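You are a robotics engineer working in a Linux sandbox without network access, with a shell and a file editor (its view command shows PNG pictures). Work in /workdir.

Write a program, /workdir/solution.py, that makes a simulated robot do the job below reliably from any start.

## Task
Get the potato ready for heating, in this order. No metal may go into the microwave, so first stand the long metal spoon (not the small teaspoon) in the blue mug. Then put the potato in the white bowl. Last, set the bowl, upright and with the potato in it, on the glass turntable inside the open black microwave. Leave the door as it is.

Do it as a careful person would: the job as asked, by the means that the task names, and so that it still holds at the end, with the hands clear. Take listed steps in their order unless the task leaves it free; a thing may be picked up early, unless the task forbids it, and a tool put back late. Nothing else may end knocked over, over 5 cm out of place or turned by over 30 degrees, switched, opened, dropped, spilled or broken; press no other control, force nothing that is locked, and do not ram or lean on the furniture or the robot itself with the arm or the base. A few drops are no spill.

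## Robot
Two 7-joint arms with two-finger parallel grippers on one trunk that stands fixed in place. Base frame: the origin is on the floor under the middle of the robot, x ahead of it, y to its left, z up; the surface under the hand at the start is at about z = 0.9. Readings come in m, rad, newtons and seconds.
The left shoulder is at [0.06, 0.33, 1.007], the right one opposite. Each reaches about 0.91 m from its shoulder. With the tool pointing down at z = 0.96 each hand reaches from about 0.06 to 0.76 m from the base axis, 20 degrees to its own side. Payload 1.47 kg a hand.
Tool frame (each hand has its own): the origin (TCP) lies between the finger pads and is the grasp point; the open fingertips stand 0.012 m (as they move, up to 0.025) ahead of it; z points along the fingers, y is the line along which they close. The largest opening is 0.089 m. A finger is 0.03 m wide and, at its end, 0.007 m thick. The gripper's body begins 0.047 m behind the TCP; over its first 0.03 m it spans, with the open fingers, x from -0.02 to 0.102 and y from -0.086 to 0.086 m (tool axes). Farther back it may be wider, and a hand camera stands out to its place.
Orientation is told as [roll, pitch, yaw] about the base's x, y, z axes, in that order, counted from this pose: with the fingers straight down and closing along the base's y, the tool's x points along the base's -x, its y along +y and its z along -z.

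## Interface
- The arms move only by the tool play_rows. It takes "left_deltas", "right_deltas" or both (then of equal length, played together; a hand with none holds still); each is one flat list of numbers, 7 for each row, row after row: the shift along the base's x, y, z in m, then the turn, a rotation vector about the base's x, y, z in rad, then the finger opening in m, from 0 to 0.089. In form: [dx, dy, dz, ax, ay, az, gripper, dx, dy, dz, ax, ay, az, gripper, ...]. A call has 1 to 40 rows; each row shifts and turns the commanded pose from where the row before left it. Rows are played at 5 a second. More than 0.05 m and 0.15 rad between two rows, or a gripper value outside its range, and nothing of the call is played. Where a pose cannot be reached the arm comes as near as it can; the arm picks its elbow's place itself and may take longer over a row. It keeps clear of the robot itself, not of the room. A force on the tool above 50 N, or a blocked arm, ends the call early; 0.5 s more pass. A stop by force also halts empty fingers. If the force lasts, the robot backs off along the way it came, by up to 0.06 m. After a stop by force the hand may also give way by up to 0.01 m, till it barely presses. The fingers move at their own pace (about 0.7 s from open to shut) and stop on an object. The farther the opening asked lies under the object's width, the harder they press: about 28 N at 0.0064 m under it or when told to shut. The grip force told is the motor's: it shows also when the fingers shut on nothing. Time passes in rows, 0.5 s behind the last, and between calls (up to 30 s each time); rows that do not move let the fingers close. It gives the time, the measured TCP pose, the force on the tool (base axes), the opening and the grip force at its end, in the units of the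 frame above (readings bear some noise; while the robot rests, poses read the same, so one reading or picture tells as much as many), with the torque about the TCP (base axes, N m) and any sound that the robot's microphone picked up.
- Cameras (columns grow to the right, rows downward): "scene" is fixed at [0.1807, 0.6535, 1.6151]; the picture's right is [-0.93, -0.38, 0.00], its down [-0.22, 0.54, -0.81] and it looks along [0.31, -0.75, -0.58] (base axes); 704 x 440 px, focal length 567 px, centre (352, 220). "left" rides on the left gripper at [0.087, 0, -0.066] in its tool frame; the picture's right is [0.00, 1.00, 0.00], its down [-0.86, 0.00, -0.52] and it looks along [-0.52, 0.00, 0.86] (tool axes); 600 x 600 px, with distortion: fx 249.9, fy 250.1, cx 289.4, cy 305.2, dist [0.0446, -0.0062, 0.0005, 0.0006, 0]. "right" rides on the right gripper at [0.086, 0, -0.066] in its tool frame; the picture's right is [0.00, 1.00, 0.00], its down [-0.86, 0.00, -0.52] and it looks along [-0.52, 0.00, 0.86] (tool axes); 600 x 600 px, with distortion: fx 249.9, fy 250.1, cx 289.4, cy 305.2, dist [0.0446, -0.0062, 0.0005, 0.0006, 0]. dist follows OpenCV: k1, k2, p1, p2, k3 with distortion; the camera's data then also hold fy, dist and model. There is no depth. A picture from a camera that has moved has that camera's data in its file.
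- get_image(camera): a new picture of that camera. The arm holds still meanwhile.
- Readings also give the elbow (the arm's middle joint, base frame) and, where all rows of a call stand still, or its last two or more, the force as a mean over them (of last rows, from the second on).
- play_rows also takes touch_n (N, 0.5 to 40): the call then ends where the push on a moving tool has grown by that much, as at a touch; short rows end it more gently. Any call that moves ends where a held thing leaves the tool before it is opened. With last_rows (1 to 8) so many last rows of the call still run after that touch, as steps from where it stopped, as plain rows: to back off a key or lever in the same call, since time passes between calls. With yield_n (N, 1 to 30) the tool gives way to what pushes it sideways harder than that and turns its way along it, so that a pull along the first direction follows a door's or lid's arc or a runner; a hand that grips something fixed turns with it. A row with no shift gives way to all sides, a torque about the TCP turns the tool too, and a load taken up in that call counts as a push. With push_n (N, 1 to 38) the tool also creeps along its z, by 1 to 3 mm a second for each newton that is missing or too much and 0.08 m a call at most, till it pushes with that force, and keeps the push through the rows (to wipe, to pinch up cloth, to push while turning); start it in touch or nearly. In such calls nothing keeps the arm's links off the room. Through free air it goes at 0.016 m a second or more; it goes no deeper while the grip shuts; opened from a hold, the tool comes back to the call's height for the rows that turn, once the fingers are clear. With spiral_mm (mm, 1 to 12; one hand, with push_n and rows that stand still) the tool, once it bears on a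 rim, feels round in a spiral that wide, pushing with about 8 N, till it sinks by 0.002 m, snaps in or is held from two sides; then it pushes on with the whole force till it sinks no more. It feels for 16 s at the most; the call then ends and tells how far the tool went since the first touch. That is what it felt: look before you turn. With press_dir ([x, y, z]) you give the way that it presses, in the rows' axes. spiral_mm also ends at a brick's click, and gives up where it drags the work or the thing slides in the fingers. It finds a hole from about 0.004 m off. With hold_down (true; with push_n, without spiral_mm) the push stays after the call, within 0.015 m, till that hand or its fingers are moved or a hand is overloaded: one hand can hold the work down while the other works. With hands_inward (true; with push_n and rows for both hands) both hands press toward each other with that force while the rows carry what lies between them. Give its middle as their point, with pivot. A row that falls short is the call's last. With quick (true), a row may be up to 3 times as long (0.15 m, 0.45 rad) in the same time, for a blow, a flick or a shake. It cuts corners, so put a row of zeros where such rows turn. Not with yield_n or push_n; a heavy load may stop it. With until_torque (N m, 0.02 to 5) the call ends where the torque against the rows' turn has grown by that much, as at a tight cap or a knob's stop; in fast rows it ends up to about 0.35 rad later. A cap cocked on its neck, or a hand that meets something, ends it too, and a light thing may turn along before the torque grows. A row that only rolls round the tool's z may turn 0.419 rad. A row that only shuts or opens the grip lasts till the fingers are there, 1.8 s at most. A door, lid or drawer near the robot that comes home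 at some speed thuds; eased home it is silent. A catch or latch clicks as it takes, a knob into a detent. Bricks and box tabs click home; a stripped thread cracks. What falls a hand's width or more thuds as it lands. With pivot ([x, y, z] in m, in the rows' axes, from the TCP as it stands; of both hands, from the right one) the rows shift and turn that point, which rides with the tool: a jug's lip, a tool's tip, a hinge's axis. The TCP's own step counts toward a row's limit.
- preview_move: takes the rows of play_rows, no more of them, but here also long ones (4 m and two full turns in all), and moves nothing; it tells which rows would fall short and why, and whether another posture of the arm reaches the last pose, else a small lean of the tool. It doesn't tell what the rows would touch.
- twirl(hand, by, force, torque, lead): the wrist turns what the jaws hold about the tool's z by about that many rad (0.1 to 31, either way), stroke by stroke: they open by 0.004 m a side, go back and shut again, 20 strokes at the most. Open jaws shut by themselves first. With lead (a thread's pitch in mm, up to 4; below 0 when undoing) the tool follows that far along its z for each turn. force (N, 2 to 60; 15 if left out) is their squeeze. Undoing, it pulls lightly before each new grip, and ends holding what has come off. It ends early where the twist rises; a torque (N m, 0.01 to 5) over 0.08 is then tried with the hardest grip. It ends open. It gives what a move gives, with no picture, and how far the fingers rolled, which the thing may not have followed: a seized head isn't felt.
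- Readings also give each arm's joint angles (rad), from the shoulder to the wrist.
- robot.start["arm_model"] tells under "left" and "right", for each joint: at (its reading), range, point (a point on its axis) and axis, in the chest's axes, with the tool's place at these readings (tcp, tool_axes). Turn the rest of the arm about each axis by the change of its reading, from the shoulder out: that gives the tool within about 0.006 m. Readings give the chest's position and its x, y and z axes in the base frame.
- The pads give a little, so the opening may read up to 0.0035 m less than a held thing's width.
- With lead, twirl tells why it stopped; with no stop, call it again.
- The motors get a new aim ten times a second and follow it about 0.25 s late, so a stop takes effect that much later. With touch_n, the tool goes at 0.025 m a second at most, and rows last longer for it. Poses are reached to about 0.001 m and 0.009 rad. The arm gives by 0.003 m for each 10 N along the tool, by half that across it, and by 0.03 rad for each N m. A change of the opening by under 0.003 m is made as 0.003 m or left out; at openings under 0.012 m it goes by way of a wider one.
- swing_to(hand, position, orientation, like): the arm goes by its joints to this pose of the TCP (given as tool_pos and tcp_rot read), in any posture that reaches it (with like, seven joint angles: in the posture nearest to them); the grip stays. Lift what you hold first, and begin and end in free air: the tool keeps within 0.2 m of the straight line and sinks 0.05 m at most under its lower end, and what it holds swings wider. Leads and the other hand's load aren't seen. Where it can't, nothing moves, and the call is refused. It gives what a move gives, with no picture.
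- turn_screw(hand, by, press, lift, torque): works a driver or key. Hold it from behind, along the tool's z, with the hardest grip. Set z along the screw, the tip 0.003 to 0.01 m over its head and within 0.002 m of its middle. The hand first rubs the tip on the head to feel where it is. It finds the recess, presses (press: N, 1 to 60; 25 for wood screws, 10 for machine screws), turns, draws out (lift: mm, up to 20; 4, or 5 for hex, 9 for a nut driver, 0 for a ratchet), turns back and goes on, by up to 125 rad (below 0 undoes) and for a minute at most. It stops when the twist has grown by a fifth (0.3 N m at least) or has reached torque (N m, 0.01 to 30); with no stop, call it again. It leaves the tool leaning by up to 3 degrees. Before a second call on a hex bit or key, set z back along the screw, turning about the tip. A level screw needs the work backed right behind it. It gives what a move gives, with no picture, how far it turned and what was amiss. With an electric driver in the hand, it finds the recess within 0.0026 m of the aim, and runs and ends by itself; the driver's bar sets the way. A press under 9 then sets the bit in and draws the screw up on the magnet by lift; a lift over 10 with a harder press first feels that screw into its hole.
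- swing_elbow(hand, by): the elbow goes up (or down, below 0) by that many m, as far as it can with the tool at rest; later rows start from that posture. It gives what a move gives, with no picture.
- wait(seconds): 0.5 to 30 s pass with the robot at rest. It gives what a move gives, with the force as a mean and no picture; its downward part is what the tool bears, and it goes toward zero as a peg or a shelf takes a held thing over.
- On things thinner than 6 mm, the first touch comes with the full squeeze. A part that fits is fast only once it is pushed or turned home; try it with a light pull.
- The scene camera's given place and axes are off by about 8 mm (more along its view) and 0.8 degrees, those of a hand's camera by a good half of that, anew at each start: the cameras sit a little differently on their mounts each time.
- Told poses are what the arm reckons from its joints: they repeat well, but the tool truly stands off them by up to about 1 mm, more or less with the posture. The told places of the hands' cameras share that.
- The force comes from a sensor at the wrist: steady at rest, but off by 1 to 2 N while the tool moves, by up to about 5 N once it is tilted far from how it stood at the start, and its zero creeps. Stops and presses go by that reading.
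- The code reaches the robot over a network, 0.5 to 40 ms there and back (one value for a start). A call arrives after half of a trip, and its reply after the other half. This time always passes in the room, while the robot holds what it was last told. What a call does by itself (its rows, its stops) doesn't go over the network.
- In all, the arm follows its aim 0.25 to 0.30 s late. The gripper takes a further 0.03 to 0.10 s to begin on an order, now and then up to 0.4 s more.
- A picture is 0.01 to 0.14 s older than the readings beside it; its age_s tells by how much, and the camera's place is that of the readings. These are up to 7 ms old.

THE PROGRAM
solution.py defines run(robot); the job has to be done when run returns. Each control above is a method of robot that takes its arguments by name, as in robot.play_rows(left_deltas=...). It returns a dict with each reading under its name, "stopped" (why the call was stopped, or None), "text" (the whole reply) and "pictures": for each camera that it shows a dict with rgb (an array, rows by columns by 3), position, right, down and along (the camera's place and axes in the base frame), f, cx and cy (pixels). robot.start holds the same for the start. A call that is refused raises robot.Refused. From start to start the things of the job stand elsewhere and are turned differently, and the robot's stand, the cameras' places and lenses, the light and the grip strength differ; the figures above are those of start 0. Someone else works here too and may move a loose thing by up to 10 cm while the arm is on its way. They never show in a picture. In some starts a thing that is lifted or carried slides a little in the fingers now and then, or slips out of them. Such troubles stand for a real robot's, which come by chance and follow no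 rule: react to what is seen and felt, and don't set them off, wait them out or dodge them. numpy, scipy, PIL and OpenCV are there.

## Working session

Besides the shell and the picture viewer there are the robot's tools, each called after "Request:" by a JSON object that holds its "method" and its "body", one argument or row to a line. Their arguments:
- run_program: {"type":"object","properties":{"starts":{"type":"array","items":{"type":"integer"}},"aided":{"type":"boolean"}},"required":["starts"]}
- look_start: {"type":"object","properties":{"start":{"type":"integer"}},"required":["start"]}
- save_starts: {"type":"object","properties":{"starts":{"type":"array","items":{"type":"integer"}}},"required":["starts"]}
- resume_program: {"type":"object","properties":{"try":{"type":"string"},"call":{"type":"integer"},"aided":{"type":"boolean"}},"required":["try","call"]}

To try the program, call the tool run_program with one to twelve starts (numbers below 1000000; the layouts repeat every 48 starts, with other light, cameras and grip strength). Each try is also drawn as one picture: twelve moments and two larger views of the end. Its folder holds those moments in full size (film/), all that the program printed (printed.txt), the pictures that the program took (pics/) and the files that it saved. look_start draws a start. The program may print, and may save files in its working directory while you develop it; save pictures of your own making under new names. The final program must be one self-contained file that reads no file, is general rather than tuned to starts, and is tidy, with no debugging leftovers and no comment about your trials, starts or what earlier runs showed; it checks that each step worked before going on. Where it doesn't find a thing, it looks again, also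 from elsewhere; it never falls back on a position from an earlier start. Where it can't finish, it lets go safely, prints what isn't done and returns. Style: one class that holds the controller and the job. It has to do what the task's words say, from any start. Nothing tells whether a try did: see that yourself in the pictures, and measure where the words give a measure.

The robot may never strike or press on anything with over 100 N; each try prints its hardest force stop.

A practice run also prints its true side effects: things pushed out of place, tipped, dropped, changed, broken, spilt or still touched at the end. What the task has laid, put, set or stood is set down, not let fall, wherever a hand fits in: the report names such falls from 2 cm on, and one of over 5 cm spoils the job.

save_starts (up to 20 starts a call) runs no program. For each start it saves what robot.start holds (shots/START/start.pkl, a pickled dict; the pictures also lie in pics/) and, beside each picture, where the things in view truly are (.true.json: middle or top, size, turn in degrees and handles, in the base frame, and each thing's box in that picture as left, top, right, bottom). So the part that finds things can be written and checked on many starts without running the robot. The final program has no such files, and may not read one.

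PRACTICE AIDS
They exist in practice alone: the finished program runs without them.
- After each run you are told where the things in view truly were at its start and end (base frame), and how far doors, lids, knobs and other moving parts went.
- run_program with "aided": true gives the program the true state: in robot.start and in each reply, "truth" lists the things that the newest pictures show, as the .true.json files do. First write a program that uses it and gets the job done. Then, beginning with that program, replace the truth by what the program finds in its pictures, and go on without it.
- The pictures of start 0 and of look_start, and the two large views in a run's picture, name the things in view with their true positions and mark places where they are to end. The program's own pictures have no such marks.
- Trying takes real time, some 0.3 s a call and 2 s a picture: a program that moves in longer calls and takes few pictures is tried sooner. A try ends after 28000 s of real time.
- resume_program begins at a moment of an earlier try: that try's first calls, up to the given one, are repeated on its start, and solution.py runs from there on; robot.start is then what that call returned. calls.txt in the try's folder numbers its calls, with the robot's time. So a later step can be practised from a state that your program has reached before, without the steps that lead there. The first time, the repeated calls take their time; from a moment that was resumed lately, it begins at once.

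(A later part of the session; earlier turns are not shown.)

Request:
{"method": "run_program", "body": {
  "starts": [20001,20002,20004,20005,20007,20008,20009,20010,20011,20012]
}}

```text
start 20001: the program ran to its end; ended at 184 s after 106 calls; force stops 0; side effects: none; picture: runs/031_start20001/film.png
truly, at the start (base frame, m): spoon middle [0.475, -0.064, 0.959], turned -81.0 degrees; mug middle [0.306, -0.008, 0.947], turned -81.0 degrees; potato middle [0.227, -0.321, 0.926], turned 92.0 degrees; cereal bowl middle [0.48, -0.12, 0.934], turned -90.0 degrees; microwave cavity top [0.873, -0.28, 0.965], turned -106.0 degrees; microwave door middle [0.611, 0.012, 1.042], turned to 100.0 degrees (shut 0.0, open 100.0); thaw by time key middle [0.652, -0.444, 1.101], slid to -0.0 (shut 0.0, open 0.001); popcorn key middle [0.654, -0.439, 1.081], slid to -0.0 (shut 0.0, open 0.001); thaw by weight key middle [0.643, -0.474, 1.101], slid to -0.0 (shut 0.0, open 0.001); baked potato key middle [0.648, -0.459, 1.081], slid to -0.0 (shut 0.0, open 0.001); mixed vegetables key middle [0.654, -0.439, 1.065], slid to -0.0 (shut 0.0, open 0.001); pizza key middle [0.642, -0.479, 1.081], slid to -0.0 (shut 0.0, open 0.001); hot drink key middle [0.648, -0.459, 1.065], slid to -0.0 (shut 0.0, open 0.001); ten min key middle [0.654, -0.439, 1.046], slid to -0.0 (shut 0.0, open 0.001); ready meal key middle [0.642, -0.479, 1.065], slid to -0.0 (shut 0.0, open 0.001)
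truly, at the end (base frame, m): spoon middle [0.296, 0.039, 0.985], turned -75.0 degrees; mug middle [0.306, -0.008, 0.947], turned -81.0 degrees; cereal bowl middle [0.867, -0.28, 0.999], turned -141.0 degrees; microwave door middle [0.611, 0.012, 1.042], turned to 100.0 degrees (shut 0.0, open 100.0)
truly, parts that move: microwave door turns from 0 (shut) to 100 (open) degrees: 100 at the start, 100 to 100 on the way, 100 at the end; thaw by time key slides from 0 (shut) to 1 (open) mm: -0 at the start, -0 to -0 on the way, -0 at the end; popcorn key slides from 0 (shut) to 1 (open) mm: -0 at the start, -0 to -0 on the way, -0 at the end; thaw by weight key slides from 0 (shut) to 1 (open) mm: -0 at the start, -0 to -0 on the way, -0 at the end; baked potato key slides from 0 (shut) to 1 (open) mm: -0 at the start, -0 to -0 on the way, -0 at the end; mixed vegetables key slides from 0 (shut) to 1 (open) mm: -0 at the start, -0 to -0 on the way, -0 at the end; pizza key slides from 0 (shut) to 1 (open) mm: -0 at the start, -0 to -0 on the way, -0 at the end; hot drink key slides from 0 (shut) to 1 (open) mm: -0 at the start, -0 to -0 on the way, -0 at the end
Done: the spoon stands in the mug, and the bowl with the potato on the turntable.

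start 20002: the program ran to its end; ended at 182 s after 100 calls; force stops 0; side effects: none; picture: runs/031_start20002/film.png
truly, at the start (base frame, m): spoon middle [0.525, -0.064, 0.959], turned -81.0 degrees; mug middle [0.333, 0.068, 0.947], turned 118.0 degrees; potato middle [0.338, -0.083, 0.926], turned 109.0 degrees; cereal bowl middle [0.53, -0.12, 0.934], turned -90.0 degrees; microwave cavity top [0.923, -0.28, 0.965], turned -106.0 degrees; microwave door middle [0.661, 0.012, 1.042], turned to 100.0 degrees (shut 0.0, open 100.0)
truly, at the end (base frame, m): spoon middle [0.349, 0.077, 0.982], turned -104.0 degrees; mug middle [0.332, 0.067, 0.947], turned 118.0 degrees; potato middle [0.917, -0.278, 0.999], turned 107.0 degrees; cereal bowl middle [0.918, -0.279, 0.999], turned -151.0 degrees; microwave door middle [0.661, 0.012, 1.042], turned to 100.0 degrees (shut 0.0, open 100.0)
truly, parts that move: microwave door turns from 0 (shut) to 100 (open) degrees: 100 at the start, 100 to 100 on the way, 100 at the end; thaw by time key slides from 0 (shut) to 1 (open) mm: -0 at the start, -0 to -0 on the way, -0 at the end; mixed vegetables key slides from 0 (shut) to 1 (open) mm: -0 at the start, -0 to -0 on the way, -0 at the end; thaw by weight key slides from 0 (shut) to 1 (open) mm: -0 at the start, -0 to -0 on the way, -0 at the end; popcorn key slides from 0 (shut) to 1 (open) mm: -0 at the start, -0 to -0 on the way, -0 at the end; baked potato key slides from 0 (shut) to 1 (open) mm: -0 at the start, -0 to -0 on the way, -0 at the end; ten min key slides from 0 (shut) to 1 (open) mm: -0 at the start, -0 to -0 on the way, -0 at the end; hot drink key slides from 0 (shut) to 1 (open) mm: -0 at the start, -0 to -0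 on the way, -0 at the end
Done: the spoon stands in the mug, and the bowl with the potato on the turntable.

start 20004: the program ran to its end; ended at 196 s after 114 calls; force stops 0; side effects: none; picture: runs/031_start20004/film.png
truly, at the start (base frame, m): spoon middle [0.525, -0.014, 0.959], turned -81.0 degrees; mug middle [0.337, 0.027, 0.947], turned 64.0 degrees; potato middle [0.505, -0.25, 0.926], turned -148.0 degrees; cereal bowl middle [0.53, -0.07, 0.934], turned -90.0 degrees; microwave cavity top [0.923, -0.23, 0.965], turned -106.0 degrees; microwave door middle [0.661, 0.062, 1.042], turned to 100.0 degrees (shut 0.0, open 100.0); thaw by time key middle [0.702, -0.394, 1.101], slid to -0.0 (shut 0.0, open 0.001); popcorn key middle [0.704, -0.389, 1.081], slid to -0.0 (shut 0.0, open 0.001); thaw by weight key middle [0.693, -0.424, 1.101], slid to -0.0 (shut 0.0, open 0.001); mixed vegetables key middle [0.704, -0.389, 1.065], slid to -0.0 (shut 0.0, open 0.001); ten min key middle [0.704, -0.389, 1.046], slid to -0.0 (shut 0.0, open 0.001)
truly, at the end (base frame, m): spoon middle [0.321, 0.039, 0.984], turned -74.0 degrees; mug middle [0.337, 0.027, 0.947], turned 64.0 degrees; potato middle [0.918, -0.226, 0.999], turned 112.0 degrees; cereal bowl middle [0.918, -0.226, 0.999], turned -149.0 degrees; microwave door middle [0.661, 0.062, 1.042], turned to 100.0 degrees (shut 0.0, open 100.0)
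truly, parts that move: microwave door turns from 0 (shut) to 100 (open) degrees: 100 at the start, 100 to 100 on the way, 100 at the end; thaw by time key slides from 0 (shut) to 1 (open) mm: -0 at the start, -0 to -0 on the way, -0 at the end; popcorn key slides from 0 (shut) to 1 (open) mm: -0 at the start, -0 to -0 on the way, -0 at the end; thaw by weight key slides from 0 (shut) to 1 (open) mm: -0 at the start, -0 to -0 on the way, -0 at the end; mixed vegetables key slides from 0 (shut) to 1 (open) mm: -0 at the start, -0 to -0 on the way, -0 at the end; ten min key slides from 0 (shut) to 1 (open) mm: -0 at the start, -0 to -0 on the way, -0 at the end; cook power key slides from 0 (shut) to 1 (open) mm: -0 at the start, -0 to -0 on the way, -0 at the end; weight down key slides from 0 (shut) to 1 (open) mm: -0 at the start, -0 to -0 on the way, -0 at the end
Done: the spoon stands in the mug, and the bowl with the potato on the turntable.

start 20005: the program ran to its end; ended at 189 s after 104 calls; force stops 0; side effects: none; picture: runs/031_start20005/film.png
truly, at the start (base frame, m): spoon middle [0.525, 0.036, 0.959], turned -81.0 degrees; mug middle [0.42, 0.149, 0.947], turned -77.0 degrees; potato middle [0.355, -0.018, 0.926], turned -67.0 degrees; cereal bowl middle [0.53, -0.02, 0.934], turned -90.0 degrees; microwave cavity top [0.923, -0.18, 0.965], turned -106.0 degrees; microwave door middle [0.661, 0.112, 1.042], turned to 100.0 degrees (shut 0.0, open 100.0)
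truly, at the end (base frame, m): spoon middle [0.411, 0.194, 0.983], turned -76.0 degrees; mug middle [0.42, 0.149, 0.947], turned -77.0 degrees; potato middle [0.92, -0.176, 0.999], turned -74.0 degrees; cereal bowl middle [0.921, -0.178, 0.999], turned -151.0 degrees; microwave door middle [0.661, 0.112, 1.042], turned to 100.0 degrees (shut 0.0, open 100.0)
truly, parts that move: microwave door turns from 0 (shut) to 100 (open) degrees: 100 at the start, 100 to 100 on the way, 100 at the end; thaw by time key slides from 0 (shut) to 1 (open) mm: -0 at the start, -0 to -0 on the way, -0 at the end; thaw by weight key slides from 0 (shut) to 1 (open) mm: -0 at the start, -0 to -0 on the way, -0 at the end; popcorn key slides from 0 (shut) to 1 (open) mm: -0 at the start, -0 to -0 on the way, -0 at the end; baked potato key slides from 0 (shut) to 1 (open) mm: -0 at the start, -0 to -0 on the way, -0 at the end; mixed vegetables key slides from 0 (shut) to 1 (open) mm: -0 at the start, -0 to -0 on the way, -0 at the end; pizza key slides from 0 (shut) to 1 (open) mm: -0 at the start, -0 to -0 on the way, -0 at the end; hot drink key slides from 0 (shut) to 1 (open) mm: -0 at the start, -0 to -0 on the way, -0 at the end
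Done: the spoon stands in the mug, and the bowl with the potato on the turntable.

start 20007: the program ran to its end; ended at 195 s after 116 calls; force stops 0; side effects: none; picture: runs/031_start20007/film.png
truly, at the start (base frame, m): spoon middle [0.525, -0.014, 0.959], turned -81.0 degrees; mug middle [0.301, 0.106, 0.947], turned -164.0 degrees; potato middle [0.398, -0.238, 0.926], turned 20.0 degrees; cereal bowl middle [0.53, -0.07, 0.934], turned -90.0 degrees; microwave cavity top [0.923, -0.23, 0.965], turned -106.0 degrees; microwave door middle [0.661, 0.062, 1.042], turned to 100.0 degrees (shut 0.0, open 100.0); thaw by time key middle [0.702, -0.394, 1.101], slid to -0.0 (shut 0.0, open 0.001); popcorn key middle [0.704, -0.389, 1.081], slid to -0.0 (shut 0.0, open 0.001); baked potato key middle [0.698, -0.409, 1.081], slid to -0.0 (shut 0.0, open 0.001); mixed vegetables key middle [0.704, -0.389, 1.065], slid to -0.0 (shut 0.0, open 0.001); hot drink key middle [0.698, -0.409, 1.065], slid to -0.0 (shut 0.0, open 0.001)
truly, at the end (base frame, m): spoon middle [0.311, 0.139, 0.984], turned -75.0 degrees; mug middle [0.301, 0.106, 0.947], turned -164.0 degrees; potato middle [0.919, -0.23, 0.999], turned -72.0 degrees; cereal bowl middle [0.922, -0.23, 0.999], turned -150.0 degrees; microwave door middle [0.661, 0.062, 1.042], turned to 100.0 degrees (shut 0.0, open 100.0)
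truly, parts that move: microwave door turns from 0 (shut) to 100 (open) degrees: 100 at the start, 100 to 100 on the way, 100 at the end; thaw by time key slides from 0 (shut) to 1 (open) mm: -0 at the start, -0 to -0 on the way, -0 at the end; popcorn key slides from 0 (shut) to 1 (open) mm: -0 at the start, -0 to -0 on the way, -0 at the end; baked potato key slides from 0 (shut) to 1 (open) mm: -0 at the start, -0 to -0 on the way, -0 at the end; mixed vegetables key slides from 0 (shut) to 1 (open) mm: -0 at the start, -0 to -0 on the way, -0 at the end; hot drink key slides from 0 (shut) to 1 (open) mm: -0 at the start, -0 to -0 on the way, -0 at the end; ten min key slides from 0 (shut) to 1 (open) mm: -0 at the start, -0 to -0 on the way, -0 at the end; one min key slides from 0 (shut) to 1 (open) mm: -0 at the start, -0 to -0 on the way, -0 at the end
Done: the spoon stands in the mug, and the bowl with the potato on the turntable.

start 20008: the program ran to its end; ended at 200 s after 125 calls; force stops 0; side effects: none; picture: runs/031_start20008/film.png
truly, at the start (base frame, m): spoon middle [0.525, -0.064, 0.959], turned -81.0 degrees; mug middle [0.32, -0.029, 0.947], turned 27.0 degrees; potato middle [0.326, -0.27, 0.926], turned -138.0 degrees; cereal bowl middle [0.53, -0.12, 0.934], turned -90.0 degrees; microwave cavity top [0.923, -0.28, 0.965], turned -106.0 degrees; microwave door middle [0.661, 0.012, 1.042], turned to 100.0 degrees (shut 0.0, open 100.0); bun top middle [0.651, 0.3, 0.95]; beef patty middle [0.651, 0.297, 0.928]; bun base middle [0.649, 0.3, 0.914]; burger plate middle [0.65, 0.3, 0.91], turned -90.0 degrees
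truly, at the end (base frame, m): spoon middle [0.297, -0.011, 0.983], turned -76.0 degrees; mug middle [0.32, -0.029, 0.947], turned 27.0 degrees; potato middle [0.916, -0.281, 0.999], turned 105.0 degrees; cereal bowl middle [0.918, -0.279, 0.999], turned -150.0 degrees; microwave door middle [0.661, 0.012, 1.042], turned to 100.0 degrees (shut 0.0, open 100.0)
truly, parts that move: microwave door turns from 0 (shut) to 100 (open) degrees: 100 at the start, 100 to 100 on the way, 100 at the end; thaw by time key slides from 0 (shut) to 1 (open) mm: -0 at the start, -0 to -0 on the way, -0 at the end; popcorn key slides from 0 (shut) to 1 (open) mm: -0 at the start, -0 to -0 on the way, -0 at the end; mixed vegetables key slides from 0 (shut) to 1 (open) mm: -0 at the start, -0 to -0 on the way, -0 at the end; thaw by weight key slides from 0 (shut) to 1 (open) mm: -0 at the start, -0 to -0 on the way, -0 at the end; baked potato key slides from 0 (shut) to 1 (open) mm: -0 at the start, -0 to -0 on the way, -0 at the end; ten min key slides from 0 (shut) to 1 (open) mm: -0 at the start, -0 to -0 on the way, -0 at the end; hot drink key slides from 0 (shut) to 1 (open) mm: -0 at the start, -0 to -0 on the way, -0 at the end
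Done: the spoon stands in the mug, and the bowl with the potato on the turntable.

start 20009: the program ran to its end; ended at 194 s after 115 calls; force stops 0; side effects: none; picture: runs/031_start20009/film.png
truly, at the start (base frame, m): spoon middle [0.525, -0.014, 0.959], turned -81.0 degrees; mug middle [0.305, 0.068, 0.947], turned 150.0 degrees; potato middle [0.329, -0.117, 0.926], turned -139.0 degrees; cereal bowl middle [0.53, -0.07, 0.934], turned -90.0 degrees; microwave cavity top [0.923, -0.23, 0.965], turned -106.0 degrees; microwave door middle [0.661, 0.062, 1.042], turned to 100.0 degrees (shut 0.0, open 100.0)
truly, at the end (base frame, m): spoon middle [0.313, 0.086, 0.984], turned -75.0 degrees; mug middle [0.305, 0.068, 0.947], turned 150.0 degrees; potato middle [0.922, -0.228, 0.999], turned 111.0 degrees; cereal bowl middle [0.921, -0.228, 0.999], turned -149.0 degrees; microwave door middle [0.661, 0.062, 1.042], turned to 100.0 degrees (shut 0.0, open 100.0)
truly, parts that move: microwave door turns from 0 (shut) to 100 (open) degrees: 100 at the start, 100 to 100 on the way, 100 at the end; thaw by time key slides from 0 (shut) to 1 (open) mm: -0 at the start, -0 to -0 on the way, -0 at the end; thaw by weight key slides from 0 (shut) to 1 (open) mm: -0 at the start, -0 to -0 on the way, -0 at the end; popcorn key slides from 0 (shut) to 1 (open) mm: -0 at the start, -0 to -0 on the way, -0 at the end; baked potato key slides from 0 (shut) to 1 (open) mm: -0 at the start, -0 to -0 on the way, -0 at the end; mixed vegetables key slides from 0 (shut) to 1 (open) mm: -0 at the start, -0 to -0 on the way, -0 at the end; pizza key slides from 0 (shut) to 1 (open) mm: -0 at the start, -0 to -0 on the way, -0 at the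 end; hot drink key slides from 0 (shut) to 1 (open) mm: -0 at the start, -0 to -0 on the way, -0 at the end
Done: the spoon stands in the mug, and the bowl with the potato on the turntable.

start 20010: the program ran to its end; ended at 192 s after 109 calls; force stops 0; side effects: none; picture: runs/031_start20010/film.png
truly, at the start (base frame, m): spoon middle [0.525, -0.014, 0.959], turned -81.0 degrees; mug middle [0.342, 0.063, 0.947], turned 124.0 degrees; potato middle [0.412, -0.242, 0.926], turned 9.0 degrees; cereal bowl middle [0.53, -0.07, 0.934], turned -90.0 degrees; microwave cavity top [0.923, -0.23, 0.965], turned -106.0 degrees; microwave door middle [0.661, 0.062, 1.042], turned to 100.0 degrees (shut 0.0, open 100.0)
truly, at the end (base frame, m): spoon middle [0.345, 0.079, 0.987], turned -75.0 degrees; mug middle [0.342, 0.063, 0.947], turned 124.0 degrees; potato middle [0.921, -0.226, 0.999], turned -70.0 degrees; cereal bowl middle [0.92, -0.227, 0.999], turned -149.0 degrees; microwave door middle [0.661, 0.062, 1.042], turned to 100.0 degrees (shut 0.0, open 100.0)
truly, parts that move: microwave door turns from 0 (shut) to 100 (open) degrees: 100 at the start, 100 to 100 on the way, 100 at the end; thaw by time key slides from 0 (shut) to 1 (open) mm: -0 at the start, -0 to -0 on the way, -0 at the end; popcorn key slides from 0 (shut) to 1 (open) mm: -0 at the start, -0 to -0 on the way, -0 at the end; thaw by weight key slides from 0 (shut) to 1 (open) mm: -0 at the start, -0 to -0 on the way, -0 at the end; baked potato key slides from 0 (shut) to 1 (open) mm: -0 at the start, -0 to -0 on the way, -0 at the end; mixed vegetables key slides from 0 (shut) to 1 (open) mm: -0 at the start, -0 to -0 on the way, -0 at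 the end; pizza key slides from 0 (shut) to 1 (open) mm: -0 at the start, -0 to -0 on the way, -0 at the end; hot drink key slides from 0 (shut) to 1 (open) mm: -0 at the start, -0 to -0 on the way, -0 at the end
Done: the spoon stands in the mug, and the bowl with the potato on the turntable.

start 20011: the program ran to its end; ended at 190 s after 111 calls; force stops 0; side effects: none; picture: runs/031_start20011/film.png
truly, at the start (base frame, m): spoon middle [0.475, 0.036, 0.959], turned -81.0 degrees; mug middle [0.296, 0.112, 0.947], turned 66.0 degrees; potato middle [0.288, -0.088, 0.926], turned -138.0 degrees; cereal bowl middle [0.48, -0.02, 0.934], turned -90.0 degrees; microwave cavity top [0.873, -0.18, 0.965], turned -106.0 degrees; microwave door middle [0.611, 0.112, 1.042], turned to 100.0 degrees (shut 0.0, open 100.0); thaw by time key middle [0.652, -0.344, 1.101], slid to -0.0 (shut 0.0, open 0.001); thaw by weight key middle [0.643, -0.374, 1.101], slid to -0.0 (shut 0.0, open 0.001); pizza key middle [0.642, -0.379, 1.081], slid to -0.0 (shut 0.0, open 0.001); ten min key middle [0.654, -0.339, 1.046], slid to -0.0 (shut 0.0, open 0.001); one min key middle [0.648, -0.359, 1.046], slid to -0.0 (shut 0.0, open 0.001); cook power key middle [0.648, -0.359, 1.031], slid to -0.0 (shut 0.0, open 0.001); ten sec key middle [0.642, -0.379, 1.046], slid to -0.0 (shut 0.0, open 0.001); weight down key middle [0.652, -0.343, 1.012], slid to -0.0 (shut 0.0, open 0.001); countdown key middle [0.652, -0.343, 0.997], slid to -0.0 (shut 0.0, open 0.001); weight up key middle [0.644, -0.374, 1.012], slid to -0.0 (shut 0.0, open 0.001)
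truly, at the end (base frame, m): spoon middle [0.275, 0.119, 0.983], turned -60.0 degrees; mug middle [0.296, 0.112, 0.947], turned 66.0 degrees; potato middle [0.868, -0.175, 0.999], turned 110.0 degrees; cereal bowl middle [0.869, -0.176, 0.999], turned -150.0 degrees; microwave door middle [0.611, 0.112, 1.042], turned to 100.0 degrees (shut 0.0, open 100.0)
truly, parts that move: microwave door turns from 0 (shut) to 100 (open) degrees: 100 at the start, 100 to 100 on the way, 100 at the end; thaw by time key slides from 0 (shut) to 1 (open) mm: -0 at the start, -0 to -0 on the way, -0 at the end; thaw by weight key slides from 0 (shut) to 1 (open) mm: -0 at the start, -0 to -0 on the way, -0 at the end; pizza key slides from 0 (shut) to 1 (open) mm: -0 at the start, -0 to -0 on the way, -0 at the end; ten min key slides from 0 (shut) to 1 (open) mm: -0 at the start, -0 to -0 on the way, -0 at the end; one min key slides from 0 (shut) to 1 (open) mm: -0 at the start, -0 to -0 on the way, -0 at the end; cook power key slides from 0 (shut) to 1 (open) mm: -0 at the start, -0 to -0 on the way, -0 at the end; ten sec key slides from 0 (shut) to 1 (open) mm: -0 at the start, -0 to -0 on the way, -0 at the end
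Done: the spoon stands in the mug, and the bowl with the potato on the turntable.

start 20012: the program ran to its end; ended at 191 s after 111 calls; force stops 0; side effects: none; picture: runs/031_start20012/film.png
truly, at the start (base frame, m): spoon middle [0.475, 0.036, 0.959], turned -81.0 degrees; mug middle [0.243, 0.13, 0.947], turned 103.0 degrees; potato middle [0.27, -0.109, 0.926], turned -110.0 degrees; cereal bowl middle [0.48, -0.02, 0.934], turned -90.0 degrees; microwave cavity top [0.873, -0.18, 0.965], turned -106.0 degrees; thaw by time key middle [0.652, -0.344, 1.101], slid to -0.0 (shut 0.0, open 0.001); microwave door middle [0.611, 0.112, 1.042], turned to 100.0 degrees (shut 0.0, open 100.0); thaw by weight key middle [0.643, -0.374, 1.101], slid to -0.0 (shut 0.0, open 0.001); popcorn key middle [0.654, -0.339, 1.081], slid to -0.0 (shut 0.0, open 0.001); baked potato key middle [0.648, -0.359, 1.081], slid to -0.0 (shut 0.0, open 0.001); mixed vegetables key middle [0.654, -0.339, 1.065], slid to -0.0 (shut 0.0, open 0.001); pizza key middle [0.642, -0.379, 1.081], slid to -0.0 (shut 0.0, open 0.001); hot drink key middle [0.648, -0.359, 1.065], slid to -0.0 (shut 0.0, open 0.001); ready meal key middle [0.642, -0.379, 1.065], slid to -0.0 (shut 0.0, open 0.001); ten min key middle [0.654, -0.339, 1.046], slid to -0.0 (shut 0.0, open 0.001); one min key middle [0.648, -0.359, 1.046], slid to -0.0 (shut 0.0, open 0.001)
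truly, at the end (base frame, m): spoon middle [0.242, 0.139, 0.983], turned -75.0 degrees; mug middle [0.243, 0.13, 0.947], turned 103.0 degrees; potato middle [0.87, -0.18, 0.999], turned 110.0 degrees; cereal bowl middle [0.87, -0.18, 0.999], turned -149.0 degrees; microwave door middle [0.611, 0.112, 1.042], turned to 100.0 degrees (shut 0.0, open 100.0)
truly, parts that move: thaw by time key slides from 0 (shut) to 1 (open) mm: -0 at the start, -0 to -0 on the way, -0 at the end; microwave door turns from 0 (shut) to 100 (open) degrees: 100 at the start, 100 to 100 on the way, 100 at the end; thaw by weight key slides from 0 (shut) to 1 (open) mm: -0 at the start, -0 to -0 on the way, -0 at the end; popcorn key slides from 0 (shut) to 1 (open) mm: -0 at the start, -0 to -0 on the way, -0 at the end; baked potato key slides from 0 (shut) to 1 (open) mm: -0 at the start, -0 to -0 on the way, -0 at the end; mixed vegetables key slides from 0 (shut) to 1 (open) mm: -0 at the start, -0 to -0 on the way, -0 at the end; pizza key slides from 0 (shut) to 1 (open) mm: -0 at the start, -0 to -0 on the way, -0 at the end; hot drink key slides from 0 (shut) to 1 (open) mm: -0 at the start, -0 to -0 on the way, -0 at the end
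Done: the spoon stands in the mug, and the bowl with the potato on the turntable.
```

```bash
cd /workdir; ls; ls runs | tail -5; wc -l src/*; cat src/build.sh
```

```text
dev
pics
runs
shots
solution.py
solution_dev_019.py
src
src_aided_v1
start0
031_start20008
031_start20009
031_start20010
031_start20011
031_start20012
   252 src/a_head.py
   322 src/b_see.py
     1 src/build.sh
     1 src/build_aid.sh
     1 src/build_dev.sh
   368 src/c_motion.py
   511 src/d_job.py
    67 src/x_aid.py
   143 src/x_dev.py
   174 src/x_dev1.py
    41 src/x_hold.py
    38 src/x_hold2.py
    21 src/x_p3.py
   191 src/x_probe.py
   198 src/x_probe2.py
    55 src/x_trouble.py
  2384 total
cd /workdir/src; { cat a_head.py b_see.py; echo; cat c_motion.py; echo; cat d_job.py; printf '\n\ndef run(robot):\n    PotatoJob(robot).run()\n'; } > ../solution.py
```

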